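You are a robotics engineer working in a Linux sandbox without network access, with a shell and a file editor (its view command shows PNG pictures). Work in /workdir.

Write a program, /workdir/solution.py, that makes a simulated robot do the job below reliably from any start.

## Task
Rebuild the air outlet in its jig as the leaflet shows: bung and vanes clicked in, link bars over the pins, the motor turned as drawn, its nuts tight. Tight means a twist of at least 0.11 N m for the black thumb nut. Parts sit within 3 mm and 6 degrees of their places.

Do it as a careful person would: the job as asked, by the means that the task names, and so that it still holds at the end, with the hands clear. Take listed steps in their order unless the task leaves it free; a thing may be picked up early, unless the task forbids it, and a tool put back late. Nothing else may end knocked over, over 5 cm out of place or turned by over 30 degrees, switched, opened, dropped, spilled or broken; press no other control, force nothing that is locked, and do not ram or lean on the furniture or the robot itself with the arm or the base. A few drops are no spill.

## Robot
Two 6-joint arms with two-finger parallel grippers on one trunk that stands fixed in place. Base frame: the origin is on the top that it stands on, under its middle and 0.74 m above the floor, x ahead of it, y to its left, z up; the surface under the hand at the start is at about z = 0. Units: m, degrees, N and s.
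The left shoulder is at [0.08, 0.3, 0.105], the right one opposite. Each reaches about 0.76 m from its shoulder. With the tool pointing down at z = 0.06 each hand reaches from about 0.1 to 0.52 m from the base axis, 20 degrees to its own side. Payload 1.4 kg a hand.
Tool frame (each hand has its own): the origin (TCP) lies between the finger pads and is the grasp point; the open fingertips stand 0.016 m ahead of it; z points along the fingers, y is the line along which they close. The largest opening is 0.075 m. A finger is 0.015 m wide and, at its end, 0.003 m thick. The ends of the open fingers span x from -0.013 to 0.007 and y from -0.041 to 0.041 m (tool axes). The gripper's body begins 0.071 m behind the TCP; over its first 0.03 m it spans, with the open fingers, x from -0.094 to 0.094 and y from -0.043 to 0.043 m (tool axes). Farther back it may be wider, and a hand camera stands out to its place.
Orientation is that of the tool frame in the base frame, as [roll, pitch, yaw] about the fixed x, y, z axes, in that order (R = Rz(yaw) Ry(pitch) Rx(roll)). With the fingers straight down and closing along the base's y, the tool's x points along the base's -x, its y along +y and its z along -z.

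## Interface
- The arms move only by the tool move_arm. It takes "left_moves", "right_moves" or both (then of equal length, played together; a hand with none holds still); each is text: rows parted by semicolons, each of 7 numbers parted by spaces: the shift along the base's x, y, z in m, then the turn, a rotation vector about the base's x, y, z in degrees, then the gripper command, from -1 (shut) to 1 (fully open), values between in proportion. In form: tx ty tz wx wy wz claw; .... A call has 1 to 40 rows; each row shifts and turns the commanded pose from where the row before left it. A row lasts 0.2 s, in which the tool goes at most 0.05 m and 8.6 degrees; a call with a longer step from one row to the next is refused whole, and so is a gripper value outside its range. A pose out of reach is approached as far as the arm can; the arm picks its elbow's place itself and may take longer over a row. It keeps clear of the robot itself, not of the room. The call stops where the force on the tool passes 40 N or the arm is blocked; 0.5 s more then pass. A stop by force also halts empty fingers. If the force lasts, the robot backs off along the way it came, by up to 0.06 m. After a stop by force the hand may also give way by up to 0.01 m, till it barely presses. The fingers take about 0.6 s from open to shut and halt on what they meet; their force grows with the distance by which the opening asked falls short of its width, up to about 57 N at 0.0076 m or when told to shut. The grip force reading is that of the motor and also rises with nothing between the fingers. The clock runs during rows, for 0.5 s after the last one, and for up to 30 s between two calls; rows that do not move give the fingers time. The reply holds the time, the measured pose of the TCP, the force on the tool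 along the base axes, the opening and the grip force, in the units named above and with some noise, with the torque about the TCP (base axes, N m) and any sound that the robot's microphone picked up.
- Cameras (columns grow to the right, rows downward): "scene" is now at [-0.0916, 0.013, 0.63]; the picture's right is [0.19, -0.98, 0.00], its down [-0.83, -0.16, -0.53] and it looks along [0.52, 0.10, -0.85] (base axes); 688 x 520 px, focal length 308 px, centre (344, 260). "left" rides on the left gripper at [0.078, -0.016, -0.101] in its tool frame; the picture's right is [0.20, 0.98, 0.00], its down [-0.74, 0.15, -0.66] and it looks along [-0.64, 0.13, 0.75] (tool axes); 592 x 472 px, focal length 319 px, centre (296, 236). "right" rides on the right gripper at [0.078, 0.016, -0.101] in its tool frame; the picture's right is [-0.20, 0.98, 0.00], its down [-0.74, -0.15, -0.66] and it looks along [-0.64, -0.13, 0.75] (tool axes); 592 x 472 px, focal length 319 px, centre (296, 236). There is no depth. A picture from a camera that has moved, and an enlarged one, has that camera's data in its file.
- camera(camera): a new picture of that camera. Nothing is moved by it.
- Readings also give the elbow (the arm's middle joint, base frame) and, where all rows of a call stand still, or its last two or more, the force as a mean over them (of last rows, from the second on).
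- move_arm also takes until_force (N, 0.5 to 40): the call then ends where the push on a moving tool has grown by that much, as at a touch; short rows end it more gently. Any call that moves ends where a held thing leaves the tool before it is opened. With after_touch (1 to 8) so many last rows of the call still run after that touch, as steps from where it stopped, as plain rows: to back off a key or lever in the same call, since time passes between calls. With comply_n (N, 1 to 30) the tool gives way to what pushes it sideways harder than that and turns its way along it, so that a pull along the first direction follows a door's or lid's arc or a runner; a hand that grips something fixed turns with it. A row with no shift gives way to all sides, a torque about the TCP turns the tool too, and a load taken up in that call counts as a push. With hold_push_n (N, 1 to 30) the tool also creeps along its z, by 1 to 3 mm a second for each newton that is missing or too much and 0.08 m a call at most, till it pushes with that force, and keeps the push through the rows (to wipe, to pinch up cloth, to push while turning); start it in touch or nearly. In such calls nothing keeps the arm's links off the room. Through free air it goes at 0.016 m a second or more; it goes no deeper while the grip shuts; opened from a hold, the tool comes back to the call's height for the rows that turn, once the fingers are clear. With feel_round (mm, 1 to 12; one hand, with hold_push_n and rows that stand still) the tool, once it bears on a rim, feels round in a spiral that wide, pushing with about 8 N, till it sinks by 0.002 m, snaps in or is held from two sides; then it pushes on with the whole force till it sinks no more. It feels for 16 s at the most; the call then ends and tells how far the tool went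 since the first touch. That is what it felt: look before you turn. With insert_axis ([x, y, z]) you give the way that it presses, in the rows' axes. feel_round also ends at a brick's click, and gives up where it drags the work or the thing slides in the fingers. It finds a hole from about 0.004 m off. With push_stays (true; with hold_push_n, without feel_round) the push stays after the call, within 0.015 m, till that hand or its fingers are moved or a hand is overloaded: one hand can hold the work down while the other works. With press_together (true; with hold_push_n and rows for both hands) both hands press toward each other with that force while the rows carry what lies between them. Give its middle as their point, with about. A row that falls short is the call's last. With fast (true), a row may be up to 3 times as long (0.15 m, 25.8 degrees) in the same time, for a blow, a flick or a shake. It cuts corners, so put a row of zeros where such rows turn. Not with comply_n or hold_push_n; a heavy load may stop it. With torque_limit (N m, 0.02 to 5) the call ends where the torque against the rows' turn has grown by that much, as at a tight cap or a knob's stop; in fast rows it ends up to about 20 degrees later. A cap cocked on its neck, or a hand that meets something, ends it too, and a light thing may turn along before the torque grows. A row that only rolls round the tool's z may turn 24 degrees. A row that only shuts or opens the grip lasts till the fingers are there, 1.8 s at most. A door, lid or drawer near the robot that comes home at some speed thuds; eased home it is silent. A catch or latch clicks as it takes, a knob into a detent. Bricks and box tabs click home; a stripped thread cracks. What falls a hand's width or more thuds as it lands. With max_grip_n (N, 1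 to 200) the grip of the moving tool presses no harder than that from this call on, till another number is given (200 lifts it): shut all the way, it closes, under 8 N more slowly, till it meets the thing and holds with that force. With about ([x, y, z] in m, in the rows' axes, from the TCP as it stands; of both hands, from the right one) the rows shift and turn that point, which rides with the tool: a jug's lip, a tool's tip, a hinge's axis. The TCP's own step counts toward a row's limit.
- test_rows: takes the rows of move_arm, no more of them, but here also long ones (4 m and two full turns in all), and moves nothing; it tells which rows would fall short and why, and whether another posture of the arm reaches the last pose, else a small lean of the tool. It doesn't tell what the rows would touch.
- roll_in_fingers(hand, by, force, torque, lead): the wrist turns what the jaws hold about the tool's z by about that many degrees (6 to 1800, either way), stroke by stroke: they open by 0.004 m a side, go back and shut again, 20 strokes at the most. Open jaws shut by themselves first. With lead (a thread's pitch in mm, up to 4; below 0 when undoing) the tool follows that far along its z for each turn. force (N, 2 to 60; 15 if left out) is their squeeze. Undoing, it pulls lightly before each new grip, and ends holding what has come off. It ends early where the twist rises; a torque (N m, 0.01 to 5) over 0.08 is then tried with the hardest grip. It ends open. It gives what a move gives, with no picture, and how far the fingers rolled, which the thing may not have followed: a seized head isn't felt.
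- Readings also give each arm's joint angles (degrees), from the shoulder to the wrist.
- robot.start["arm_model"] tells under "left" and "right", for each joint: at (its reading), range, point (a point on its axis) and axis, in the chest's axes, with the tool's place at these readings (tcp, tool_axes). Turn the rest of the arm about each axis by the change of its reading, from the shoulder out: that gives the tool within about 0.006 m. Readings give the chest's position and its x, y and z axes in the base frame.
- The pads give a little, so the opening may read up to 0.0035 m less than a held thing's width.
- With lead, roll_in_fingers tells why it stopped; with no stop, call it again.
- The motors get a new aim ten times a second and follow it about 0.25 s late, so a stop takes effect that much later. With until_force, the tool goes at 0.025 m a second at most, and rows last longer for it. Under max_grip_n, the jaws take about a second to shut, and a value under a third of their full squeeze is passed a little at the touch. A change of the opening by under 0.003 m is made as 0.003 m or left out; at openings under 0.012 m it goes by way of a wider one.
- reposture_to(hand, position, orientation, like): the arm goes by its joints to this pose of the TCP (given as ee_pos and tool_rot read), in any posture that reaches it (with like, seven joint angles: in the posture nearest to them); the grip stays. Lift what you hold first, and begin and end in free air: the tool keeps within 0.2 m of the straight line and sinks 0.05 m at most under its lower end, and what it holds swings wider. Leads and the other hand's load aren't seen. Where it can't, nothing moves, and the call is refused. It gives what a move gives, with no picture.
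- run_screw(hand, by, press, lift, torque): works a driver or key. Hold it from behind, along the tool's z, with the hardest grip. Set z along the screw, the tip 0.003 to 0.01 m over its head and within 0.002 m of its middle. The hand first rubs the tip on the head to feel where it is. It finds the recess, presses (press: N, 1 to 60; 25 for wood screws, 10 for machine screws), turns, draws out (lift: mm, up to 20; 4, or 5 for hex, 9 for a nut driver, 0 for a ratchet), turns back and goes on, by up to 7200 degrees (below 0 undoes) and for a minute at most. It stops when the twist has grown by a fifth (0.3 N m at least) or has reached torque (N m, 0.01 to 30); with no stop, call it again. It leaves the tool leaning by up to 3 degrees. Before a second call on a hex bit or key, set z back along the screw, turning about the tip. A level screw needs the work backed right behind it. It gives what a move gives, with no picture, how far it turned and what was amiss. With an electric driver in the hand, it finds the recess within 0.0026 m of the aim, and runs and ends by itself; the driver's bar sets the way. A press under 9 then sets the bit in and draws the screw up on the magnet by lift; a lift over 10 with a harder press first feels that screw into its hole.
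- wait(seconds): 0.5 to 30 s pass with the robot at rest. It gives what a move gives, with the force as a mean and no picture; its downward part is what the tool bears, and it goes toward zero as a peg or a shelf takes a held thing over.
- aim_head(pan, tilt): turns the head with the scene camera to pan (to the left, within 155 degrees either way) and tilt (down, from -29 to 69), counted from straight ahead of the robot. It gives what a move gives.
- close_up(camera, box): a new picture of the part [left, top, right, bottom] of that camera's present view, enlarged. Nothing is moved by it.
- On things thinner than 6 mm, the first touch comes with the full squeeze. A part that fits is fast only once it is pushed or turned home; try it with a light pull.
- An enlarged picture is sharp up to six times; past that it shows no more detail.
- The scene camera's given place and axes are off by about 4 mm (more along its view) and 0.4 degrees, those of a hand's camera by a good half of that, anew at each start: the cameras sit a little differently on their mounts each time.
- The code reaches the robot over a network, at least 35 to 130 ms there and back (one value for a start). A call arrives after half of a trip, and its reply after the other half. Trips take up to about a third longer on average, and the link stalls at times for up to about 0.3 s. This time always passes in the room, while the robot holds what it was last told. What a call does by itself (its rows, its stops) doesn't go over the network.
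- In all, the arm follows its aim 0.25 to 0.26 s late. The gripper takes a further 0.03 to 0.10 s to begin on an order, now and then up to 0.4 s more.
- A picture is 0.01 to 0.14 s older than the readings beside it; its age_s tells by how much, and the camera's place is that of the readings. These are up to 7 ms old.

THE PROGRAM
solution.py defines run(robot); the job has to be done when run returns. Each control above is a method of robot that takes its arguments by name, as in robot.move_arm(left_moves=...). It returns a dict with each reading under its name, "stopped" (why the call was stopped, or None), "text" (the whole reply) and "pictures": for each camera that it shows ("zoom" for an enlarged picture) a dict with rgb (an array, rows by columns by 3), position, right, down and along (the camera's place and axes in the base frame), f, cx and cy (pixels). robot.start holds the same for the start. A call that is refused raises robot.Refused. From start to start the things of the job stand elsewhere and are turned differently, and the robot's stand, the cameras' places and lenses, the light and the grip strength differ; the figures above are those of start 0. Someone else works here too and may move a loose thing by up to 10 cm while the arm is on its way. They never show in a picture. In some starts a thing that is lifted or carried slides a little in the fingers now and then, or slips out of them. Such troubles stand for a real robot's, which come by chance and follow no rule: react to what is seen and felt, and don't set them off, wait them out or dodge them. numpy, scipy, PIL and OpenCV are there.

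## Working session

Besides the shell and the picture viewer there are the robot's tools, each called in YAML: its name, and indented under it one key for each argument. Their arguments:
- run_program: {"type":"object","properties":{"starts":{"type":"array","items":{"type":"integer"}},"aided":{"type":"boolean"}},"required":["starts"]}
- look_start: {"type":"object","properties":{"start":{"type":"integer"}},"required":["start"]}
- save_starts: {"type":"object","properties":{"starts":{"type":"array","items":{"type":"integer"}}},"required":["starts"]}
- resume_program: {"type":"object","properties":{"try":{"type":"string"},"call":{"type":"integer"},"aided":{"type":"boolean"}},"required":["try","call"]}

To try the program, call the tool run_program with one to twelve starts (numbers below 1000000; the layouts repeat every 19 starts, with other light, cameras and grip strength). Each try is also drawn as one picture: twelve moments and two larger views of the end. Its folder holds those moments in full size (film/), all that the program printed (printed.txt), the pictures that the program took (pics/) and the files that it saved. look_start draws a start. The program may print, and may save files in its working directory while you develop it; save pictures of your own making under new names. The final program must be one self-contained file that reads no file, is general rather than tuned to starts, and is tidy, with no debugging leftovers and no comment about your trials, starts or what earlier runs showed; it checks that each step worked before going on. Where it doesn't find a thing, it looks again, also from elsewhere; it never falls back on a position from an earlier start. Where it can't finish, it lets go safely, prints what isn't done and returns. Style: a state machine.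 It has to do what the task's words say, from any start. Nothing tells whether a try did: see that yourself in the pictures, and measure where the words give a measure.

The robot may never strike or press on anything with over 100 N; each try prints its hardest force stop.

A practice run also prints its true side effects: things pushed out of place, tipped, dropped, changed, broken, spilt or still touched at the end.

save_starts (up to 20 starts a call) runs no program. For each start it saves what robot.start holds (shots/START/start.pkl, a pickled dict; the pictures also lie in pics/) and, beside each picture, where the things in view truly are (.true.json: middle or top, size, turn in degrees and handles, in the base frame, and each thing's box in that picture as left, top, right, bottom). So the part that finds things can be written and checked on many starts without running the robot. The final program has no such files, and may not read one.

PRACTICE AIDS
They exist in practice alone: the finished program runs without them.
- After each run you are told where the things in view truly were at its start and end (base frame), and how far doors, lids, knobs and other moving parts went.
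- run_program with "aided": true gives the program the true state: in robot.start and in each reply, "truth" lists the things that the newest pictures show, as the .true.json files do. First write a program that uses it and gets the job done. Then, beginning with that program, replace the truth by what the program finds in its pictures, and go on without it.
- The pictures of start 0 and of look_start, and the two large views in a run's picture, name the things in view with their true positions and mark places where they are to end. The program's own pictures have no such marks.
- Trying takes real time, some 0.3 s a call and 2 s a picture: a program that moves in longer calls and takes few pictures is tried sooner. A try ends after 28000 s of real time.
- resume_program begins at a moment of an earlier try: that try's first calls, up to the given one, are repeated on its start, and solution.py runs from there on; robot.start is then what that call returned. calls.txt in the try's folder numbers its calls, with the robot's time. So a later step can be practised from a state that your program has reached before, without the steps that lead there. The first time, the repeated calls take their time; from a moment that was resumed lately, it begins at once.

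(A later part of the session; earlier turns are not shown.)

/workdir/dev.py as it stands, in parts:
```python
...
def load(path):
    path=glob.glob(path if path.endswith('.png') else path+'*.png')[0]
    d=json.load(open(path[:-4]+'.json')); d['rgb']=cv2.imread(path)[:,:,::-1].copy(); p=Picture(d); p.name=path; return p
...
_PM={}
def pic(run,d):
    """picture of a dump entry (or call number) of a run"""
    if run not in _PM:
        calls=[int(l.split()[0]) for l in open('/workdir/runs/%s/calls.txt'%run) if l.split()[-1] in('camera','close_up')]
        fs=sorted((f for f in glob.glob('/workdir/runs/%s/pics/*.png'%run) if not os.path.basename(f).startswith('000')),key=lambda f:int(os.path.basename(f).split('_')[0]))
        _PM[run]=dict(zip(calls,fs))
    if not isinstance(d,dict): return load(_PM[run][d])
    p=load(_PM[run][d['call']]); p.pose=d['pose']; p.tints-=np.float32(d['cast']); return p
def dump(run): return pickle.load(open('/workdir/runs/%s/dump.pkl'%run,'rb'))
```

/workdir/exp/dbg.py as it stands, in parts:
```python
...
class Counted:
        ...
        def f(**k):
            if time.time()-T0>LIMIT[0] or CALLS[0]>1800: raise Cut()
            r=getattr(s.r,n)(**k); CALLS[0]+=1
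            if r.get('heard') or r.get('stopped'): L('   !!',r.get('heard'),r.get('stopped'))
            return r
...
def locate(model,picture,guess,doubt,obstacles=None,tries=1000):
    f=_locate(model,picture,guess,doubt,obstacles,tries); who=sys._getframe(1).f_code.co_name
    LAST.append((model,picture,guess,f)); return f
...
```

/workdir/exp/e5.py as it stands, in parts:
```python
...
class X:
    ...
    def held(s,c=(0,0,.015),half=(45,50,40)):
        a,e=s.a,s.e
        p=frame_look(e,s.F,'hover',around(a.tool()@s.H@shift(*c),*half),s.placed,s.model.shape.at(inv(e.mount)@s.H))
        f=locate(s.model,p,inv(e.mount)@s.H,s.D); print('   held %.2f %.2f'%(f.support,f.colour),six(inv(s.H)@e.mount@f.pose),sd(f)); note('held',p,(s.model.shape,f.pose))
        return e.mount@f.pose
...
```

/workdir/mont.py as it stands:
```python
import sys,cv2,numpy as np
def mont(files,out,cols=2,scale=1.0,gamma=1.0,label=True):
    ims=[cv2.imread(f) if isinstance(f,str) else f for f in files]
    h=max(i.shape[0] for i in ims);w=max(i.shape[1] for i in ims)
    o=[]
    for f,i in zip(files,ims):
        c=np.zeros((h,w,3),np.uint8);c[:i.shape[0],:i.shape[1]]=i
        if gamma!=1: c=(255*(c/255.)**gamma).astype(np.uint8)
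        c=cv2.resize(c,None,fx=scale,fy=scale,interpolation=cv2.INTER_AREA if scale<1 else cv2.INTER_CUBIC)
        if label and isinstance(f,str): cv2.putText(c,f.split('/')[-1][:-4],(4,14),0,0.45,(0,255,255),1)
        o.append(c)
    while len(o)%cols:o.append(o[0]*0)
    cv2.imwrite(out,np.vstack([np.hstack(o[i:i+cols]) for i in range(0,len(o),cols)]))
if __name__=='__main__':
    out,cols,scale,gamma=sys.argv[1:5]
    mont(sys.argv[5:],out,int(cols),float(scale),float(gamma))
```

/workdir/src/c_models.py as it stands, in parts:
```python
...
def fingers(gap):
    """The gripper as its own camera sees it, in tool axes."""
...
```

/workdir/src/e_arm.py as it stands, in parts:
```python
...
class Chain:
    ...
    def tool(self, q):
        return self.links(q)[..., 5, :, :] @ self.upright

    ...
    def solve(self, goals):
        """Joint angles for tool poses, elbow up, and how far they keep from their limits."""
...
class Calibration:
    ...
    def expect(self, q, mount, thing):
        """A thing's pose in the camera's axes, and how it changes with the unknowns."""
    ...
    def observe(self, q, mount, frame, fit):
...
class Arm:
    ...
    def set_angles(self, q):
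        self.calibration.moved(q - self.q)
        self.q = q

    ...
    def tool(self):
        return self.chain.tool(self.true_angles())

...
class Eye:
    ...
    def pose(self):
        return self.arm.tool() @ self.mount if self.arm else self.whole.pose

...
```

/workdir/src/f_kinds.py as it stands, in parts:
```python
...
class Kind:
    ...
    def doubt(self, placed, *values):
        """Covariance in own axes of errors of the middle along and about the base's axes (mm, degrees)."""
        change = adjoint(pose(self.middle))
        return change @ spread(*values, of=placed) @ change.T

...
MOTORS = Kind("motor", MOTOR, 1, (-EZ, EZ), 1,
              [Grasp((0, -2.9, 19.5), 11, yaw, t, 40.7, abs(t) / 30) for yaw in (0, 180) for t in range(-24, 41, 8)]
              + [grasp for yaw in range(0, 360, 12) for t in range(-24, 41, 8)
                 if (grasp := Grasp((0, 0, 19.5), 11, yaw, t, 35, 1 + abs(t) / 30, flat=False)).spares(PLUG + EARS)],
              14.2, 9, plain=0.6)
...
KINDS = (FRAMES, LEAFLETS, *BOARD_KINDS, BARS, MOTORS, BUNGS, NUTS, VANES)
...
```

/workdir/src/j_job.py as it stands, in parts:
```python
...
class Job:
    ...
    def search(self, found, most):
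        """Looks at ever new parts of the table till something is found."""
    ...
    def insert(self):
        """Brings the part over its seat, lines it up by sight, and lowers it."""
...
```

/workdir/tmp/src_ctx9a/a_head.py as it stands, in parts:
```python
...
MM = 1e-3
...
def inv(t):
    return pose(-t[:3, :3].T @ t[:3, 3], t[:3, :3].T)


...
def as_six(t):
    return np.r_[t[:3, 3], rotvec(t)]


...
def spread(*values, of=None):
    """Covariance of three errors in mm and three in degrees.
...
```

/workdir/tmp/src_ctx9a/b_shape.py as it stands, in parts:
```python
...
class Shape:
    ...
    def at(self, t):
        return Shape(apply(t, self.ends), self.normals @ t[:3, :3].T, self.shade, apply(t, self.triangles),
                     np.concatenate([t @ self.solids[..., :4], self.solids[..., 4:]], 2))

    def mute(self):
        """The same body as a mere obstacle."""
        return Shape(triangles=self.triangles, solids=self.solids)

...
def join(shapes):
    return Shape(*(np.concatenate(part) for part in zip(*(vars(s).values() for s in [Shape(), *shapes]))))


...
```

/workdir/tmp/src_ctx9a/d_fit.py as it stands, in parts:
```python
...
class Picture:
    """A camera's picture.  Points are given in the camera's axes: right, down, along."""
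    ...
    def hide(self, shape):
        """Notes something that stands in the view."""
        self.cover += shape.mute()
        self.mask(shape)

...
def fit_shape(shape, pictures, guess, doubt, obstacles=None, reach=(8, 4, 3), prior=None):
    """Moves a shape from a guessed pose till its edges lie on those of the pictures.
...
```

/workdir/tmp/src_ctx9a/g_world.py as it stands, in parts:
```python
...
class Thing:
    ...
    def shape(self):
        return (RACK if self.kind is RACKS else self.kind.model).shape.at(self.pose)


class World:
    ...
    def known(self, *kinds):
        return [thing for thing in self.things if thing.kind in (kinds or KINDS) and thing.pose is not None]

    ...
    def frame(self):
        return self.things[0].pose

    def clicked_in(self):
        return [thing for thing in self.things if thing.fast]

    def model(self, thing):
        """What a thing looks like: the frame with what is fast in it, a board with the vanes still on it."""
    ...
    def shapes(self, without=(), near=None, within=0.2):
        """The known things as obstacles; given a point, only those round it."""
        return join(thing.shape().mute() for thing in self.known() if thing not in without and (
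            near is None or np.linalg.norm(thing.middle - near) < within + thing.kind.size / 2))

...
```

View /workdir/tmp/m.png

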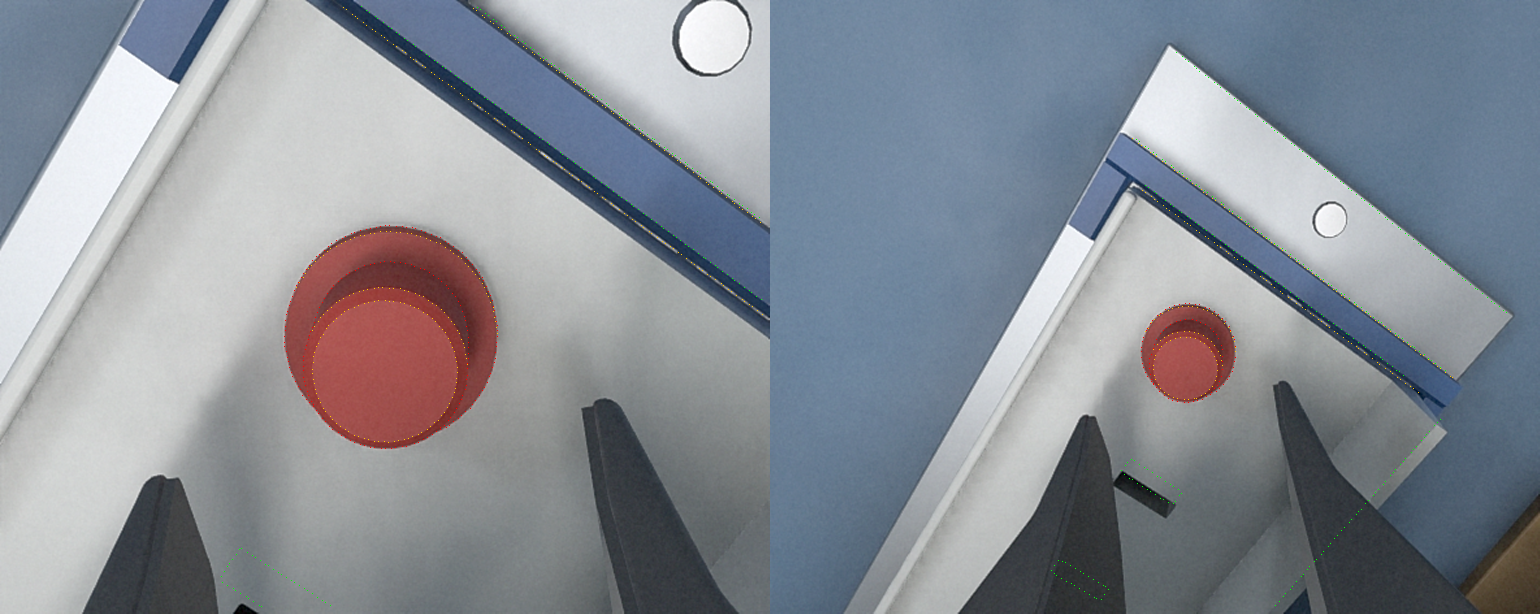

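```bash
cd /workdir; cat src/c_models.py; sed -n '1,/^def fit_shape/p' src/d_fit.py
```

```text
# ---------------------------------------------------------------- the parts (in mm)
# The frame's axes: origin on the table under its middle, x toward its back wall,
# y toward the drain hole, z up.

DECK = 21.0
SLOTS = (165, 127, 89, 51, -3, -41, -79, -117)
DRAIN = (-13.0, 203.0)
WELL = (0.0, -178.0)
STUDS = (27.0, -27.0)

FRAME_BODY = join([
    box(-43, 43, -225, 225, 5, DECK),
    loft([level(rectangle(32, 43, -140, 225), DECK), level(rectangle(40, 43, -140, 225), 39)]),
    box(-43, -40, -140, 225, DECK, 25),
    box(-40, 34, -140, -137, DECK, 33),
    box(-52.7, 52.7, -253, 253, 0, 5),
    box(-50.4, 50.4, 226.4, 232.4, 5, 14),
    box(-50.4, 50.4, -232.4, -226.4, 5, 14)])
JIG_RIM = join([box(*x, -232, 232, 5, 14) for x in ((-51, -43), (43, 51))]
               + [box(-51, 51, *y, 5, 14) for y in ((-233, -225), (225, 233))])
SLOT_RIMS = [hole(rectangle(-8.5, 8.5, y - 2.5, y + 2.5), DECK) for y in SLOTS]
DRAIN_RIM = hole(circle(7.15, *DRAIN), DECK - 0.5)
WELL_RIM = hole(circle(17.75, *WELL, n=36), DECK - 0.5)
STUD_PINS = [lathe([(2, DECK), (2, 34), (1, 35.2)], x, WELL[1], n=12) for x in STUDS]
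FRAME_LINES = join([
    FRAME_BODY.only(lambda x, y, z: (abs(y) > 224) & (abs(x) < 30) & (z > 3) & (abs(y) != 226.4)),
    FRAME_BODY.only(lambda x, y, z: (z > 38) & (x > 42.5)),
    box(-43, 43, -225, -142, 5, DECK).only(lambda x, y, z: (abs(x) > 42) & (z > 20))]).lines()
FRAME_FACES = FRAME_BODY.mute() + join(SLOT_RIMS + STUD_PINS) + DRAIN_RIM + WELL_RIM + FRAME_LINES
FRAME = Model(
    FRAME_FACES,
    ("white", 6, spots((-30, -15, 15, 26), np.linspace(-218, 218, 10), DECK)),
    ("white", 2, spots((0,), np.add.outer(SLOTS, (-10, 10)).ravel(), DECK)),
    ("hollow", 4, spots((-4, 4), SLOTS, DECK)),
    ("hollow", 1, spots((-8, 8), (WELL[1] - 8, WELL[1] + 8), DECK)),
    ("hollow", 0.7, spots(DRAIN[:1], DRAIN[1:], DECK)),
    ("blue", 1, spots((-30, 0, 30), (-229.4, 229.4), 14)),
    ("table", 3, spots((-70,), np.linspace(-240, 240, 9), 0)),
    ("table|wood", 2, spots((95,), np.linspace(-240, 240, 9), 0)),
    ("table|wood", 3, spots((-30, 0, 30), (-272, 272), 0)))

# A vane's axes: origin under its collar, in the middle of the tongue; x toward its pin.
BLADE = prism(np.array([(22, 3), (24, 8), (24, 40), (6, 40), (2, 52), (-8, 56), (-22, 52), (-30, 40),
                        (-32, 30), (-26, 12), (-12, 3)], float), -1.6, 1.6).at(turn(EX, 90 * DEG))
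PIN = 17.9
VANE_BODY = join([BLADE, prism(rounded(13.85, 5.9, 2.8), 0, 2.9), lathe([(3.4, 37), (3.4, 40)], PIN, n=12),
                  lathe([(1.8, 40), (1.8, 51), (0.3, 54)], PIN, n=12)])
TONGUE = loft([level(rectangle(-x, x, -y, y), z)
               for x, y, z in ((7.1, 1.1, -10.4), (8.25, 2.25, -8), (8.25, 2.25, 0))])
VANE = Model(VANE_BODY + TONGUE, ("black|grey", 1, dots(VANE_BODY, 60)))

# A link bar lies along its y.  The motor's ears lie along its x, its plug on its -y side.
BAR_BODY = box(-6, 6, -65, 65, 0, 8)
BAR = Model(BAR_BODY + join(hole(rounded(2.7, 2.7, 2, 0, y), 8) for y in (-57, -19, 19, 57)),
            ("teal", 1, dots(BAR_BODY, 60)))

EAR = 12.4
PLUG = box(-7.9, 7.9, -23.3, -15, 12.4, 21.3)
EARS = join(box(*sorted((16 * k, 33 * k)), -6.1, 6.1, 11, EAR) + hole(rounded(2.65, 2.65, 2, 27 * k), EAR)
            for k in (1, -1))
MOTOR = Model(
    join([lathe([(16.15, 0), (17.45, 1.7), (17.45, 21), (16.75, 22)], n=36), PLUG, EARS,
          hole(rectangle(-4, 4, -9, 13), 22, dark=False)]),
    ("blue", 2, spots((-5, 0, 5), (-21.5, -19), 21.4)),
    ("metal", 2, spots((-12, -7, 7, 12), (-10, 0, 10), 22)),
    ("metal", 1, spots((-31, -21, 21, 31), (-4, 4), EAR)),
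    ("table|wood", 1, spots((-28, 28), (-20, 20), 6)))

# The bung and a nut stand on their origin, as they do when fitted.
BUNG_BODY = join([lathe([(5.5, 0), (7, 2.5), (7, 10.6)]), lathe([(11, 10.6), (11, 13.6)]),
                  lathe([(8, 13.6), (8, 25), (7, 26)])])
BUNG = Model(BUNG_BODY, ("red", 1, dots(BUNG_BODY, 60)))
SLEEVE, HEAD = lathe([(5.5, 0), (5.5, 12)]), lathe([(8.95, 12), (8.95, 23)])
NUT = Model(SLEEVE + HEAD + hole(circle(2.25, n=12), 23),
            ("brass", 1, dots(lathe([(5.5, 0), (5.5, 8)]), 30)), ("black|grey", 1, dots(HEAD, 40)))

# The wooden boards that the parts come on, and the leaflet, which leans back.
HOLDERS = [shift(0, y * MM, 20 * MM) for y in (60, 20, -20, -60)]
RACK_BODY = box(-30, 30, -85, 85, 0, 8) + join(box(-13.8, 13.8, -7.8, 7.8, -12, 0).mute().at(t) for t in HOLDERS)
RACK = Model(RACK_BODY, ("wood", 3, spots((-24, 0, 24), (-78, -40, 0, 40, 78), 8)), rim(30, 85))
RAIL_SEATS = [shift(x * MM, 0, 17 * MM) for x in (-25, 25)]
RAILS = Model(box(-50, 50, -75, 75, 0, 8) + join(box(-45, 45, y - 5, y + 5, 8, 17) for y in (-40, 40)),
              ("wood|teal", 3, spots((-44, 0, 44), (-68, -20, 20, 68), 8)), rim(50, 75),
              ("teal", 1, spots((-25, 25), (-50, 0, 50), 25)))
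COLLAR = (29.1, -31.2)
TRAY = Model(join([box(-55.4, 55.4, -75, 75, 0, 8), lathe([(12.1, 8), (12.1, 19.7)], *COLLAR),
                   hole(circle(7.4, *COLLAR), 19.7)]
                  + [lathe([(1.6, 8), (1.6, 15)], -32, y, n=8).mute() for y in (0, -48)]),
             ("wood", 3, spots((-48, -16, 16, 48), (-68, -23, 23, 68), 8)), rim(55, 75))
LEAN = shift(z=3 * MM) @ turn(EY, -60 * DEG)
LEAFLET = Model(box(0, 297, -210, 210, -1, 0).at(LEAN) + box(60, 160, -210, 210, 0, 100).mute(),
                ("white", 3, tuple(p @ LEAN[:3, :3].T for p in
                                   spots((15, 90, 170, 240), np.linspace(-195, 195, 7), 2))),
                ("table", 2, spots((-18,), np.linspace(-200, 200, 9), 0)),
                ("table", 1, spots((10, 30), (-235, 235), 0)))

# A finger from its root to its tip: z, the near and far x, and the inner and outer y.
FINGER = [(-42, 6.7, -55, 2.3, 19.3), (-25, 6.5, -40.1, 1.4, 12.35), (-11.6, 6.75, -26.9, 0.27, 6.65),
          (4, 6.3, -14.6, -0.15, 4.4), (14.5, 6.1, -4.75, -0.1, 2.5), (16, 2.5, -4.5, 0.5, 2)]


def fingers(gap):
    """The gripper as its own camera sees it, in tool axes."""
    half = gap / MM / 2
    shape = box(-94, 14, -50, 50, -120, -59).mute()
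    for side in (1, -1):
        shape += loft([level(rectangle(far, near, *sorted((side * (half + a), side * (half + b)))), z)
                       for z, near, far, a, b in FINGER]).only(lambda x, y, z: z > -38)
        shape += hull([(x, side * (half + y), z) for z, near, far, outer in
                       ((-41, 7, -56, 20), (-52, 8, -94, 28), (-70, 8, -94, 28))
                       for x in (near, far) for y in (2, outer)])
    return shape



# Balls (x, y, z, radius) that cover the left arm's links when it stands upright, and its gripper.
LINK_BALLS = [
    [(0, 0, 35, 52), (20, 0, 105, 56)],
    [(20, 0, 165, 42), (20, 0, 220, 38), (20, 0, 275, 42), (20, 0, 325, 52), (20, 0, 369, 64)],
    [(-45, 0, 400, 62), (-40, 0, 480, 40), (-40, 0, 545, 40), (-40, 0, 614, 48)],
    [(-75, 0, 650, 38), (-90, 0, 688, 42)],
    [(-40, 0, 688, 40), (-40, -35, 688, 38)]]
GRIPPER_BALLS = [(x, y, -80, 23) for x in (-75, -43, -10) for y in (-29, 0, 29)] + [
    (-44, 0, -108, 38), (5, 0, -112, 20), (40, -8, -112, 20), (84, -16, -108, 29)]
BASE_PLATE = box(-36, 36, -100, 100, 0, 8)
MAST_BALLS = np.array([(0, 0, 20, 55), (0, 0, 65, 48)] + [(-k * 13, 0, 75 + k * 38, 30) for k in range(1, 13)]) * MM

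# The robot turns an arm aside before it enters these balls round the mast and the arms' feet.
GUARD_BALLS = np.r_[MAST_BALLS + (0, 0, 0, 15 * MM), MAST_BALLS[:1] + (0, 0, 0, 24 * MM),
                    np.array([(60, foot + y, 44, 53) for foot in (-300, 300) for y in range(-80, 81, 40)]) * MM]


def finger_balls(gap):
    """Balls (m) that fill both fingers, in tool axes."""
    table = np.array(FINGER[:-1])
    table = np.r_[[(-56, 8, -94, 2, 28)], table]
    balls = []
    for z, n in ((14.7, 3), (9.5, 3), (4, 4), (-4, 4), (-12, 4), (-25, 4), (-39, 4), (-54, 4)):
        near, far, inner, outer = (np.interp(z, table[:, 0], column) for column in table.T[1:])
        r = (outer - inner) / 2
        balls += [(x, side * (gap / MM / 2 + inner + r), z, r)
                  for x in np.linspace(near - r, far + r, n) for side in (1, -1)]
    return np.array(balls) * MM


FINGER_BALLS = finger_balls(0)

# ------------------------------------------------------------------ pictures, fitting

# The ranges of lightness, blueness and greenness (logarithms) that make up each colour.
TABLE_TINT = (0.0, 0.42, 0.03)
COLOURS = {
    "table": ((-1.2, 0.25, -0.1), (0.7, 0.75, 0.15)),
    "white": ((0.1, -0.3, -0.1), (3.0, 0.22, 0.12)),
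    "metal": ((-1.3, -0.35, -0.1), (3.0, 0.3, 0.12)),
    "hollow": ((-5.0, -0.4, -0.2), (0.05, 0.6, 0.2)),
    "black": ((-5.0, -0.45, -0.2), (-0.7, 0.6, 0.2)),
    "grey": ((-1.2, -0.2, -0.08), (0.0, 0.2, 0.08)),
    "wood": ((-2.2, -1.2, -0.07), (0.9, -0.35, 0.25)),
    "brass": ((-2.0, -3.0, 0.22), (1.2, -0.6, 1.5)),
    "red": ((-2.5, -3.0, -2.0), (1.0, -0.5, -0.22)),
    "teal": ((-1.6, 0.45, 0.25), (1.0, 2.0, 1.0)),
    "blue": ((-1.6, 0.75, -0.15), (0.8, 2.0, 0.2))}
UNSEEN = 0.35


class Picture:
    """A camera's picture.  Points are given in the camera's axes: right, down, along."""

    def __init__(self, data):
        self.rgb = np.asarray(data["rgb"])
        self.f = float(data["f"])
        self.centre = np.array([data["cx"], data["cy"]], float) - 0.5
        self.size = np.array(self.rgb.shape[1::-1])
        self.pose = pose(data["position"], square(np.transpose([data[k] for k in ("right", "down", "along")])))
        self.smooth = cv2.GaussianBlur(self.rgb.astype(np.float32), (0, 0), 0.7)
        r, g, b = np.log(self.smooth + 4).transpose(2, 0, 1)
        self.tints = np.stack([(r + g + b) / 3, b - r, g - (r + b) / 2], 2)
        self.cover = Shape()
        self.covered, self.blind = np.zeros((2,) + self.rgb.shape[:2], np.uint8)
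        self.maps = {}

    def cast(self):
        """How the table's tint in this picture differs from its usual one."""
        light, blue, green = tints = self.tints[::3, ::3].reshape(-1, 3).T
        table = (blue > 0.25) & (blue < 0.8) & (abs(green) < 0.15) & (light > 3.7)
        return np.median(tints[:, table], 1) - TABLE_TINT if table.sum() > 200 else np.array([4.4, 0, 0])

    def mask(self, shape, grow=0):
        """Leaves the colours of a known shape out of account."""
        for triangle in shape.triangles[(shape.triangles[..., 2] > 0.01).all(1)]:
            corners = np.clip(self.project(triangle), -9e3, 9e3).astype(np.int32)
            cv2.fillConvexPoly(self.covered, corners, 1)
            if grow:
                cv2.polylines(self.covered, [corners], True, 1, 1 + int(2 * grow * self.f / triangle[:, 2].max()))
        self.maps = {key: image for key, image in self.maps.items() if key == "edges"}

    def hide(self, shape):
        """Notes something that stands in the view."""
        self.cover += shape.mute()
        self.mask(shape)

    def hide_balls(self, middles, radii):
        """Notes balls (base axes) that stand in front of all else."""
        for middle, r in zip(apply(inv(self.pose), middles), radii):
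            if middle[2] > 1.3 * r:
                way = unit(middle)
                across = unit(np.cross(way, EY + 0.01))
                ring = middle + circle(r, n=12) @ np.array([across, np.cross(way, across)])
                cv2.fillConvexPoly(self.blind, np.clip(self.project(ring), -9e3, 9e3).astype(np.int32), 1)
        self.covered |= self.blind

    def colour(self, name, blur=0):
        """How well each pixel has a colour, from 0 to 1."""
        if (name, blur) not in self.maps:
            if blur:
                image = cv2.GaussianBlur(self.colour(name), (0, 0), blur)
            elif "|" in name:
                image = np.max([self.colour(part) for part in name.split("|")], 0)
            else:
                low, high = np.array(COLOURS[name], np.float32)
                inside = np.minimum(self.tints - low, high - self.tints) / np.float32((0.25, 0.12, 0.08))
                image = np.where(self.covered, np.float32(UNSEEN), np.clip(inside + 0.5, 0, 1).prod(2))
            self.maps[name, blur] = image
        return self.maps[name, blur]

    def edges(self):
        """For eight directions across an edge, each pixel's distance from the nearest such edge."""
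        if "edges" not in self.maps:
            light = self.smooth.mean(2, keepdims=True)
            image = cv2.GaussianBlur(light + 1.7 * (self.smooth - light), (0, 0), 0.8)
            gx, gy = (cv2.Sobel(image, -1, *way) / (6.4 + 0.16 * light) for way in ((1, 0), (0, 1)))
            xx, xy, yy = ((a * b).mean(2) for a, b in ((gx, gx), (gx, gy), (gy, gy)))
            angle = np.arctan2(2 * xy, xx - yy) / 2
            size = np.sqrt(np.hypot(2 * xy, xx - yy))
            size = 100 * np.minimum(size / max(0.35, 2.2 * np.median(size[::4, ::4])), 300)
            found = cv2.Canny((size * np.cos(angle)).astype(np.int16), (size * np.sin(angle)).astype(np.int16),
                              100, 200, L2gradient=True) > 0
            apart = [np.abs((angle * 8 / np.pi - k + 4) % 8 - 4) for k in range(8)]
            self.maps["edges"] = np.array([cv2.distanceTransform(np.uint8(~found | (a > 1.1)), cv2.DIST_L2, 3)
                                           for a in apart])
        return self.maps["edges"]

    def project(self, points):
        return self.centre + self.f * points[..., :2] / np.maximum(points[..., 2:], 1e-3)

    def ray(self, pixels):
        xy = (np.asarray(pixels, float) - self.centre) / self.f
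        return np.concatenate([xy, np.ones_like(xy[..., :1])], -1)

    def shows(self, pixels, margin=0):
        return np.all((pixels >= margin) & (pixels <= self.size - 1 - margin), -1)

    def sees(self, points, obstacles):
        """Which points are in the picture with nothing in front of them."""
        pixels = self.project(points)
        u, v = np.clip(pixels, 0, self.size - 1).astype(int).T
        return (self.shows(pixels) & (self.blind[v, u] == 0)
                & ~hidden(points, (self.cover + (obstacles or Shape())).triangles))

    def sample(self, pixels, image=None):
        grid = np.ascontiguousarray(pixels, np.float32).reshape(len(pixels), -1, 2)
        out = cv2.remap(self.smooth if image is None else image, grid, None, cv2.INTER_LINEAR,
                        borderMode=cv2.BORDER_REPLICATE)
        return out.reshape(pixels.shape[:-1] + (-1,))


def hidden(points, triangles, slack=0.35 * MM):
    """Which points lie behind one of the triangles, all in camera axes."""
    a, b, c = triangles.transpose(1, 0, 2)
    normal = np.cross(b - a, c - a)
    depth = np.sum(normal * a, 1)
    front = depth < 0
    a, b, c, normal, depth = a[front], b[front], c[front], normal[front], depth[front]
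    inside = points @ normal.T - depth < -slack * np.linalg.norm(normal, axis=1)
    for p, q in ((a, b), (b, c), (c, a)):
        inside &= points @ np.cross(p, q).T <= 0
    return inside.any(1)


class Outline:
    """Points along those edges of a shape that a picture should show."""

    def __init__(self, shape, placed, picture, obstacles=None, step=6.0, most=450):
        seen = shape.at(placed)
        facing = np.einsum("nkj,nj->nk", seen.normals, -unit(seen.ends.mean(1))) > 0
        sharp = np.sum(seen.normals[:, 0] * seen.normals[:, 1], 1) < 0.8
        rim = shape.shade > 0
        use = (facing[:, 0] != facing[:, 1]) | (facing.all(1) & sharp)
        edge = np.flatnonzero(np.where(rim, facing[:, 0], use))
        fine = 1.5 * np.median(np.abs(seen.ends[..., 2])) / picture.f
        length = np.linalg.norm(np.diff(seen.ends[edge], axis=1)[:, 0], axis=1)
        count = np.clip(length / fine, 1, 400).astype(int)
        share = np.concatenate([(np.arange(n) + 0.5) / n for n in count] + [[]])
        piece = np.repeat(1.0 / count, count)
        edge = np.repeat(edge, count)
        along = seen.ends[edge, 1] - seen.ends[edge, 0]
        points = seen.ends[edge, 0] + share[:, None] * along
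        pixels = picture.project(points)
        run = picture.project(points + along * piece[:, None]) - pixels
        length = np.linalg.norm(run, axis=1) * (picture.shows(pixels, 4) & (points[:, 2] > 0.02))
        step = max(step, length.sum() / (1.6 * most))
        keep = np.flatnonzero(np.diff(np.floor(np.cumsum(length) / step), prepend=0))
        keep = keep[picture.sees(points[keep], seen + (obstacles or Shape()))]
        self.edge, self.share, self.step = edge[keep], share[keep], step
        self.pixels = pixels[keep]
        self.points = apply(inv(placed), points[keep])
        self.across = unit(run[keep])[:, ::-1] * (1, -1)
        outward = seen.normals[self.edge].sum(1)
        outward = picture.project(points[keep] + 1e-4 * outward) - self.pixels
        is_rim = rim[self.edge]
        side = np.where(is_rim, 1.0, np.sign(np.sum(outward * self.across, 1)) + 1e-9)
        self.across *= np.sign(side)[:, None]
        self.border = is_rim | (facing[self.edge, 0] != facing[self.edge, 1])
        self.dark = shape.shade[self.edge] == 2

    def search(self, picture, reach, choices=4):
        """Finds the steps in colour across the outline: their offsets and strengths."""
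        s = np.arange(-reach - 2, reach + 3.0)
        along = self.across[:, ::-1] * (1, -1)
        line = self.pixels[:, None] + s[:, None] * self.across[:, None]
        colour = np.mean([picture.sample(line + k * along[:, None]) for k in (-2, -1, 0, 1, 2)], 0)
        slope = (colour[:, 2:] - colour[:, :-2]) / 2
        brighter = slope.mean(2)
        size = np.sqrt(brighter ** 2 + 3 * slope.var(2))
        a, b, c = size[:, :-2], size[:, 1:-1], size[:, 2:]
        peak = (b >= a) & (b > c)
        where = s[2:-2] + 0.5 * (a - c) / np.where(peak, a - 2 * b + c, -1)
        contrast = b / (0.8 + 0.02 * colour[:, 2:-2].mean(2))
        strength = peak * contrast ** 2 / (contrast ** 2 + 4) * (contrast > 0.7)
        wrong = self.dark[:, None] & (brighter[:, 1:-1] > 0.5 * b)
        strength = strength * np.where(wrong, 0.1, 1.0) * (1 + 0.1 * np.log1p(contrast))
        best = np.argsort(-strength, 1)[:, :choices]
        return np.take_along_axis(where, best, 1), np.take_along_axis(strength, best, 1)


class Fit:
    """Where a shape is in camera axes, how sure that is, and how much of it was seen."""

    def __init__(self, placed, covariance, support, count):
        self.pose, self.covariance, self.support, self.count = placed, covariance, support, count


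def fit_shape(shape, pictures, guess, doubt, obstacles=None, reach=(8, 4, 3), prior=None):
```

```bash
cd /workdir; cat snap.py; ls runs/031_start50 | grep -v "^n[0-9]" | head -40; head -5 runs/031_start50/calls.txt; cat runs/031_start50/pics/$(ls runs/031_start50/pics | grep json | sed -n 10p)
```

```text
"""python3 snap.py run call : exp/snap.py, which makes dbg.py resume from a snapshot"""
import sys,base64
d=base64.b64encode(open('/workdir/runs/%s/snap%04d.z'%(sys.argv[1],int(sys.argv[2])),'rb').read()).decode()
open('/workdir/exp/snap.py','w').write('SNAP[0]=(%d,%r)\n'%(int(sys.argv[2]),d))
calls.txt
dump.pkl
film
film.png
leaf.png
log.txt
pics
printed.txt
snap0061.z
snap0106.z
snap0132.z
snap0154.z
snap0176.z
snap0202.z
snap0225.z
snap0250.z
snap0273.z
snap0296.z
snap0318.z
snap0359.z
snap0391.z
snap0492.z
snap0598.z
solution.py
1 0.1 s camera
2 1.5 s close_up
3 2.2 s close_up
4 3.2 s close_up
5 4.0 s close_up
{"position": [-0.0949, -0.0063, 0.6256], "right": [-0.0958, -0.9954, 0.0], "down": [-0.8756, 0.0842, -0.4756], "along": [0.4734, -0.0455, -0.8797], "f": 1339.9, "cx": -428.8, "cy": 379.7, "age_s": 0.115}
```

```bash
cd /workdir; cat > tmp/refr.py <<'E'
"""replays the frame fits of runs from the snapshots with the current src; usage: refr.py out RUN..."""
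import sys,re,io,zlib,base64; sys.path.insert(0,'/workdir')
from dev import *
import dev
G=vars(dev)
def restore(path):
    class Un(pickle.Unpickler):
        def find_class(s,m,n): return G[n] if n in G and isinstance(G[n],type) and not m.startswith(('numpy','scipy','builtins')) else super().find_class(m,n)
        def persistent_load(s,p):
            if p[0]=='robot': return None
            if p[0]=='kind': return next(k for k in KINDS if k.name==p[1])
            if p[0]=='class': return G[p[1]]
            if p[0]=='start': return dict(arm_model=p[1])
            if p[0]=='reply': return p[1]
            o=Picture.__new__(Picture); o.f,o.centre,o.size,o.pose,o.covered=p[1:]; return o
    return Un(io.BytesIO(zlib.decompress(open(path,'rb').read()))).load()
def cases(run,want=lambda *a:True):
    D=dump(run); held={d['call']:d for d in D if d['what']=='held'}; fol=[d for d in D if d['what']=='follow']
    job=None; lines=open('runs/%s/log.txt'%run).read().split('\n'); done=0
    for i,l in enumerate(lines):
        m=re.match(r'\s*(\d+) (\S.*?) (\w+) t\d+ real\d+ (\w+)',l)
        if m:
            call,name,state,side=int(m.group(1)),m.group(2),m.group(3),m.group(4)
            if state=='choose' and os.path.exists('runs/%s/snap%04d.z'%(run,call)): job=restore('runs/%s/snap%04d.z'%(run,call)); done=call
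        m=re.search(r'gap ([\d.]+)',l)
        if m: gap=float(m.group(1))*MM
        m=re.match(r'\s*(\d+)\s+frame (True|False) ([\d.]+) n(\d+)',l)
        if not m or job is None or state in('find',): continue
        c=int(m.group(1)); pic(run,c) ; f=dev._PM[run][c]; p=load(f)
        arm=min(job.arms,key=lambda a:a.side!=side); eye=job.eyes[arm]
        if state in('insert','reach_nut','set_down'):
            last=[d for d in fol if d['call']<=c][-1]; arm=next(a for a in job.arms if a.side==last['side']); eye=job.eyes[arm]
        for d in fol:
            if done<d['call']<=c: next(a for a in job.arms if a.side==d['side']).set_angles(d['q'])
        done=c
        if state=='reach_nut': gap=0.042
        p.tints-=np.float32(eye.cast); arm.set_angles(arm.motors.solve(p.pose@inv(eye.told_mount))[0]); p.pose=eye.pose(); arm.gap=gap
        p.hide(fingers(gap).at(inv(eye.mount)))
        step=next(s for s in job.steps if s.name==name); thing=step.thing
        if thing is None:
            taken=[o.thing for o in job.steps]
            thing=step.thing=max((t for t in job.world.things if t.kind is step.kind and t not in taken),key=lambda t:-1 if t.pose is None else t.pose[1,3])
        without=[]
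        if state in('insert','set_down'):
            without=[thing]
            if c in held: p.cover+=thing.kind.model.shape.mute().at(inv(eye.mount)@held[c]['H0'])
        else: thing.pose=job.world.frame@step.seat; thing.board=None
        yield run,c,name,state,l,job,eye,p,without
if __name__=='__main__':
    out=[]
    for run in sys.argv[2:]:
        for run,c,name,state,l,job,eye,p,without in cases(run):
            w=job.world; arm=eye.arm; cal=arm.calibration
            obst=w.shapes([w.things[0],*w.clicked_in(),*without],w.frame[:3,3],0.3).at(inv(p.pose)); model=w.model(w.things[0])
            guess,slope=cal.expect(arm.q,eye.mount,w.frame); doubt=slope@cal.doubt@slope.T; wide=4*doubt+spread(2,2,2,1,1,1)
            fits=[fit_shape(model.shape,[p],guess,wide,obst,(10,6,4,3))]
            if fits[0].support<0.8 or np.trace(doubt[:3,:3])>(5*MM)**2:
                o=locate(model,p,guess,doubt+spread(2,2,2,.7,.7,.7),obst,2500); fits.append(fit_shape(model.shape,[p],o.pose,wide,obst,(4,3)))
            def chi(f):
                a=as_six(inv(guess)@f.pose); return a@np.linalg.solve(doubt+f.covariance+spread(.05,.05,.05,.02,.02,.02),a)
            best=max(fits,key=lambda f:f.support); t=arm.tool()
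            ok=best.support>=.65 and best.count>=90 and chi(best)<150
            if ok: cal.observe(arm.q,eye.mount,w.frame,best)
            out.append(dict(run=run,call=c,name=name,state=state,line=l,fits=[(f.support,f.count,chi(f)) for f in fits],moved=(arm.tool()-t)[:3,3]*1000,ok=ok))
        print(run,len(out),flush=True)
    pickle.dump(out,open(sys.argv[1],'wb'))
E
(time python3 tmp/refr.py tmp/fr_a.pkl 031_start{45,46,47,48,49,50}) > tmp/fr_a.txt 2>&1 &
(time python3 tmp/refr.py tmp/fr_b.pkl 031_start{51,52,53,54,55,56}) > tmp/fr_b.txt 2>&1; wait; cat tmp/fr_a.txt tmp/fr_b.txt
```

```text
031_start45 51
031_start46 104
031_start47 156
031_start48 209
031_start49 259
031_start50 312

real	1m41.088s
user	1m38.077s
sys	0m0.485s
031_start51 48
031_start52 97
031_start53 146
031_start54 197
031_start55 247
031_start56 297

real	1m41.591s
user	1m40.762s
sys	0m0.633s
```

```bash
cd /workdir; cat > tmp/fr2.py <<'E'
import pickle,sys,numpy as np
np.set_printoptions(precision=1,suppress=True)
R=sum((pickle.load(open(f,'rb')) for f in sys.argv[1:]),[])
R=[r for r in R if r['fits'][0][1]>0]
c=np.array([r['fits'][0][2] for r in R if r['fits'][0][0]>=.8]); print(len(R),'chi pct',np.percentile(c,[50,75,90,95,99,100]))
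for r in R:
    f=r['fits']
    if len(f)>1 or f[0][2]>45: print(r['run'][-2:],r['call'],r['name'],r['state'],' | '.join('%.2f n%d chi%.0f'%x for x in f),r['moved'],'LOG',r['line'][14:60])
E
python3 tmp/fr2.py tmp/fr_a.pkl tmp/fr_b.pkl
```

```text
580 chi pct [  4.9  11.1  21.9  32.2  72.1 224.9]
45 91 vane 1 insert 0.96 n318 chi53 [-2.8 -0.   0.6] LOG True 0.96 n318 tcp moved [-2.8 -0.   0.6] [-0.
45 365 nut 1 insert 0.83 n154 chi225 [0. 0. 0.] LOG True 0.83 n154 tcp moved [ 0.7  1.6 -1.5] [-0.
46 98 vane 1 insert 0.97 n329 chi45 [-1.7  1.   0.9] LOG True 0.96 n328 tcp moved [-1.7  1.1  0.9] [-0.
46 304 link bar 1 check 0.78 n208 chi35 | 0.81 n208 chi31 [ 1.1 -0.5 -2.2] LOG True 0.79 n203 tcp moved [ 1.2 -0.5 -2.1] [-0.
46 427 nut 1 check 0.78 n110 chi2 | 0.81 n110 chi3 [ 0.5 -0.5 -0.1] LOG True 0.81 n111 tcp moved [ 0.6 -0.2  0.5] [-0.
46 593 nut 2 check_nut 0.77 n246 chi127 | 0.89 n251 chi1 [ 0.   0.1 -0.1] LOG True 0.88 n247 tcp moved [ 0.   0.1 -0.1] [-0.
48 255 vane 6 insert 0.90 n309 chi58 [ 2.  -1.4 -0.3] LOG True 0.90 n309 tcp moved [ 2.  -1.4 -0.3] [ 0.
48 286 vane 7 insert 0.96 n317 chi50 [-1.   0.5 -1.4] LOG True 0.96 n317 tcp moved [-1.   0.5 -1.4] [-0.
48 306 vane 8 insert 0.40 n149 chi776 | 0.93 n320 chi8 [-1.6  1.7 -0.5] LOG True 0.92 n318 tcp moved [-1.6  1.7 -0.5] [-0.
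48 308 vane 8 insert 0.93 n311 chi46 [ 1.3 -1.3  0.5] LOG True 0.93 n311 tcp moved [ 1.3 -1.3  0.5] [-0.
49 411 nut 1 insert 0.85 n163 chi171 [0. 0. 0.] LOG True 0.85 n163 tcp moved [ 0.1  1.7 -1.2] [ 0.
49 527 nut 2 check 0.67 n40 chi0 | 1.00 n60 chi41 [0. 0. 0.] LOG True 1.00 n60 tcp moved [ 3.5 -1.7  0.2] [-0.4
49 592 nut 2 check_nut 0.73 n213 chi11 | 0.75 n216 chi12 [ 0.1  0.3 -0.5] LOG True 0.75 n216 tcp moved [ 0.1  0.3 -0.4] [-0.
50 105 drain bung check 0.79 n224 chi178 | 0.86 n224 chi160 [0. 0. 0.] LOG True 0.86 n224 tcp moved [ 3.4 -1.3  9.4] [ 1.
50 142 vane 2 insert 0.88 n350 chi46 [ 1.5 -0.7 -0.1] LOG True 0.88 n351 tcp moved [ 1.5 -0.7 -0.1] [0.2
50 187 vane 4 insert 0.88 n279 chi65 [-2.1  1.3 -2.8] LOG True 0.88 n279 tcp moved [-2.1  1.3 -2.9] [-0.
50 189 vane 4 insert 0.96 n320 chi119 [ 1.4 -1.1  0.7] LOG True 0.96 n320 tcp moved [ 1.4 -1.1  0.7] [ 0.
50 418 nut 1 insert 0.83 n172 chi121 [-0.2  0.7 -1.6] LOG True 0.83 n172 tcp moved [-0.2  0.7 -1.6] [ 0.
50 522 nut 2 insert 0.92 n93 chi49 [-0.5 -1.  -0.9] LOG True 0.92 n93 tcp moved [-0.5 -1.  -0.9] [-0.1
50 530 nut 2 check 0.00 n60 chi2 | 0.00 n61 chi1 [0. 0. 0.] LOG False 0.00 n60 tcp moved [0. 0. 0.] [0. 0. 0.]
51 60 drain bung insert 0.31 n49 chi37 | 0.99 n156 chi8 [ 2.5 -2.  -2.9] LOG True 0.99 n156 tcp moved [ 3.3 -2.4 -2.9] [-0.
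51 204 vane 5 insert 0.94 n247 chi59 [ 0.   0.8 -1.4] LOG True 0.94 n244 tcp moved [ 0.   0.8 -1.4] [ 0.
51 449 nut 1 insert 0.71 n192 chi164 | 0.89 n252 chi13 [-1.8  3.7 -0.5] LOG True 0.89 n251 tcp moved [-1.8  3.7 -0.5] [-0.
51 451 nut 1 insert 0.87 n152 chi71 [-0.8  0.  -1.5] LOG True 0.87 n152 tcp moved [-0.8  0.  -1.5] [-0.
51 550 nut 2 insert 0.43 n54 chi65 | 0.86 n153 chi72 [-2.1  4.9  2.3] LOG True 0.85 n152 tcp moved [-2.6  4.9  1.7] [0.8
51 552 nut 2 insert 0.64 n83 chi104 | 0.84 n106 chi176 [0. 0. 0.] LOG True 0.87 n108 tcp moved [-0.5 -1.5 -1.4] [-0.
51 561 nut 2 check 0.92 n278 chi73 [-2.9  1.8 -0.3] LOG False 0.36 n123 tcp moved [0. 0. 0.] [0. 0. 0.
52 420 motor insert 0.98 n234 chi46 [-0.9 -1.3 -0.1] LOG True 0.98 n234 tcp moved [-0.9 -1.4 -0.1] [-0.
53 369 nut 1 insert 0.72 n199 chi69 | 0.85 n226 chi5 [-1.6  0.4  0.5] LOG True 0.85 n226 tcp moved [-1.6  0.5  0.2] [ 0.
53 371 nut 1 insert 0.87 n150 chi58 [ 0.1  0.8 -0.2] LOG True 0.86 n149 tcp moved [ 0.1  0.8 -0.2] [ 0.
54 114 vane 1 insert 0.96 n304 chi46 [-0.5 -1.1 -0.2] LOG True 0.96 n304 tcp moved [-0.5 -1.1 -0.2] [-0.
54 404 nut 1 check 0.67 n68 chi2 | 0.67 n68 chi2 [0. 0. 0.] LOG True 0.67 n68 tcp moved [-0.1 -0.1 -0.2] [-0.1
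54 496 nut 2 check 0.52 n31 chi0 | 1.00 n60 chi48 [0. 0. 0.] LOG True 1.00 n60 tcp moved [ 4.5 -1.7  1.4] [-0.2
54 562 nut 2 check_nut 0.78 n260 chi63 | 0.98 n278 chi8 [0.1 0.2 0.1] LOG True 0.98 n279 tcp moved [0.  0.1 0.1] [-0.1  
55 498 nut 2 insert 0.34 n114 chi348 | 0.95 n289 chi24 [ 1.  -1.9  0.9] LOG True 0.95 n289 tcp moved [ 1.1 -2.   0.7] [-0.
55 573 nut 2 check_nut 0.67 n186 chi21 | 0.82 n209 chi23 [ 0.1  0.5 -0.3] LOG True 0.82 n213 tcp moved [ 0.1  0.5 -0.3] [-0.
56 432 nut 1 insert 0.71 n187 chi31 | 0.87 n210 chi13 [-1.3  1.4  0.9] LOG True 0.87 n214 tcp moved [-1.3  1.4  0.6] [0.5
56 434 nut 1 insert 0.81 n169 chi105 [-0.1  1.  -1.7] LOG True 0.81 n171 tcp moved [-0.   1.  -1.5] [ 0.
56 509 nut 1 check_nut 0.76 n134 chi7 | 0.77 n137 chi7 [ 0.3  0.3 -0.8] LOG True 0.82 n138 tcp moved [ 0.3  0.3 -0.3] [-0.
56 521 nut 2 insert 0.47 n128 chi16 | 0.91 n240 chi27 [ 0.  -2.5  0.3] LOG True 0.90 n236 tcp moved [ 0.  -2.5  0.3] [-0.
```

```bash
cd /workdir; python3 - <<'E'
s=open('tmp/refr.py').read()
a=s.index("            fits=[fit_shape(model.shape"); b=s.index("            if ok: cal.observe")
s=s[:a]+'''            def chi(f):
                a=as_six(inv(guess)@f.pose); return a@np.linalg.solve(doubt+f.covariance+spread(.05,.05,.05,.02,.02,.02),a)
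            fits=[fit_shape(model.shape,[p],guess,wide,obst,(10,6,4,3))]
            if fits[0].support-.003*chi(fits[0])<0.85:
                for dd in (doubt+spread(2,2,2,.7,.7,.7),2*doubt):
                    o=locate(model,p,guess,dd,obst,2500); fits.append(fit_shape(model.shape,[p],o.pose,wide,obst,(4,3),guess))
            best=max(fits,key=lambda f:f.support-.002*chi(f)); t=arm.tool()
            ok=best.support-.002*chi(best)>=.6 and best.count>=80
'''+s[b:]
s=s.replace("            w=job.world; arm","            w=job.world\n            for t in w.known(MOTORS): t.fast=name.startswith('nut') and MOT\n            arm").replace("if __name__","MOT=os.environ.get('MOT')=='1'\nif __name__")
s=s.replace("fits=[(f.support,f.count,chi(f)) for f in fits],","fits=[(f.support,f.count,chi(f)) for f in fits],best=(best.support,best.count,chi(best)),")
open('tmp/refr.py','w').write(s)
E
cat > tmp/fr2.py <<'E'
import pickle,sys,numpy as np
np.set_printoptions(precision=1,suppress=True)
R=sum((pickle.load(open(f,'rb')) for f in sys.argv[1:]),[])
R=[r for r in R if r['fits'][0][1]>0]
for tag in ('nut','vane','link','motor','drain'):
    Q=[r for r in R if r['name'].startswith(tag)]
    c=np.array([r['best'] for r in Q if r['ok']]); print(tag,len(Q),len(c),'slow',sum(len(r['fits'])>1 for r in Q),'chi pct',np.percentile(c[:,2],[50,75,90,95,100]),'sup',np.percentile(c[:,0]*100,[0,5,50]))
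for r in R:
    f=r['fits']
    if not r['ok'] or r['best'][2]>40: print(r['run'][-2:],r['call'],r['name'],r['state'],' | '.join('%.2f n%d chi%.0f'%x for x in f),r['moved'],'' if r['ok'] else 'REJ')
E
(MOT=1 python3 tmp/refr.py tmp/fr_a.pkl 031_start{45,46,47,48,49,50}) > tmp/fr_a.txt 2>&1 &
(time MOT=1 python3 tmp/refr.py tmp/fr_b.pkl 031_start{51,52,53,54,55,56}) > tmp/fr_b.txt 2>&1; wait; tail -4 tmp/fr_b.txt; python3 tmp/fr2.py tmp/fr_a.pkl tmp/fr_b.pkl
```

```text
real	4m14.447s
user	4m14.471s
sys	0m0.982s
nut 146 143 slow 93 chi pct [ 9.8 21.9 34.8 49.7 72.9] sup [68.1 74.5 86.1]
vane 288 288 slow 36 chi pct [ 3.9 11.  22.7 32.6 58.6] sup [85.  88.3 93.8]
link 72 72 slow 3 chi pct [ 4.8  7.3 12.1 17.7 32.4] sup [80.4 89.  93. ]
motor 36 36 slow 7 chi pct [ 9.2 15.4 22.8 24.9 45.7] sup [83.6 87.6 93. ]
drain 39 38 slow 4 chi pct [  4.9  12.   21.2  32.8 101.2] sup [84.4 91.6 99.2]
45 91 vane 1 insert 0.96 n318 chi53 | 0.96 n318 chi53 | 0.96 n318 chi53 [-2.8 -0.   0.6] 
46 98 vane 1 insert 0.97 n329 chi45 | 0.97 n327 chi45 | 0.97 n329 chi45 [-1.7  1.   0.9] 
47 98 vane 1 insert 0.95 n322 chi42 | 0.95 n325 chi42 | 0.95 n324 chi42 [-2.   0.9  0.9] 
47 361 nut 1 insert 0.80 n276 chi69 | 0.79 n275 chi69 | 0.83 n283 chi66 [-0.  -0.9 -0.4] 
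48 255 vane 6 insert 0.90 n309 chi58 | 0.91 n308 chi58 | 0.90 n309 chi58 [ 2.  -1.4 -0.3] 
48 286 vane 7 insert 0.96 n317 chi50 | 0.96 n317 chi50 | 0.95 n314 chi50 [-1.   0.5 -1.4] 
48 308 vane 8 insert 0.94 n314 chi46 | 0.93 n314 chi46 | 0.93 n311 chi46 [ 1.3 -1.3  0.5] 
48 431 nut 1 insert 0.79 n266 chi63 | 0.77 n265 chi64 | 0.78 n268 chi63 [-3.6 -0.5 -2.7] 
49 419 nut 1 check 0.86 n312 chi72 | 0.87 n315 chi73 | 0.86 n312 chi73 [ 1.4  0.5 -1.8] 
50 105 drain bung check 0.79 n224 chi178 | 0.84 n221 chi154 | 0.99 n232 chi101 [-0.1  0.3 -7.7] 
50 106 drain bung check 0.99 n272 chi67 | 0.99 n264 chi66 | 0.99 n257 chi66 [2.2 0.2 2.8] 
50 142 vane 2 insert 0.88 n350 chi46 | 0.88 n350 chi44 | 0.88 n349 chi44 [ 1.5 -0.7 -0.1] 
50 189 vane 4 insert 0.95 n320 chi58 | 0.95 n318 chi58 | 0.96 n319 chi58 [ 1.5 -1.1  1. ] 
50 426 nut 1 check 0.85 n300 chi47 | 0.86 n301 chi48 | 0.85 n299 chi49 [ 0.7 -0.5 -2.5] 
50 522 nut 2 insert 0.87 n297 chi53 | 0.87 n296 chi53 | 0.87 n296 chi53 [-0.5 -1.  -0.7] 
51 204 vane 5 insert 0.94 n247 chi59 | 0.94 n244 chi59 | 0.93 n245 chi59 [ 0.   0.8 -1.4] 
51 228 vane 6 insert 0.94 n346 chi44 | 0.94 n346 chi44 | 0.94 n346 chi44 [ 0.6 -0.4  1.2] 
51 451 nut 1 insert 0.87 n248 chi54 | 0.87 n248 chi53 | 0.86 n247 chi53 [-0.9 -0.1 -1.3] 
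51 550 nut 2 insert 0.25 n68 chi117 | 0.69 n281 chi96 | 0.70 n280 chi98 [0. 0. 0.] REJ
51 552 nut 2 insert 0.26 n103 chi54 | 0.71 n263 chi60 | 0.70 n271 chi47 [-2.4  3.3 -0.2] 
51 560 nut 2 check 0.18 n50 chi36 | 0.71 n317 chi99 | 0.69 n312 chi98 [0. 0. 0.] REJ
51 561 nut 2 check 0.41 n150 chi45 | 0.75 n320 chi73 | 0.75 n320 chi72 [-2.   2.9  1.4] 
52 420 motor insert 0.98 n234 chi46 | 0.98 n234 chi46 | 0.98 n235 chi46 [-0.9 -1.3 -0.1] 
52 456 nut 1 insert 0.81 n266 chi65 | 0.81 n265 chi67 | 0.79 n260 chi60 [ 1.2  0.5 -0.9] 
52 555 nut 2 check 0.69 n247 chi62 | 0.69 n244 chi62 | 0.69 n241 chi61 [0. 0. 0.] REJ
54 114 vane 1 insert 0.96 n304 chi46 | 0.96 n305 chi46 | 0.96 n304 chi45 [-0.5 -1.1 -0.2] 
55 67 drain bung set_down 0.96 n25 chi1 [0. 0. 0.] REJ
55 105 vane 1 insert 0.95 n334 chi41 | 0.95 n333 chi41 | 0.95 n334 chi42 [-2.3  0.4  1. ] 
56 510 nut 1 check_nut 0.81 n416 chi42 | 0.81 n413 chi42 | 0.81 n413 chi42 [ 0.2  0.5 -0.1] 
56 532 nut 2 check 0.79 n266 chi50 | 0.80 n268 chi50 | 0.78 n266 chi50 [ 1.  -0.6 -0.7] 
```

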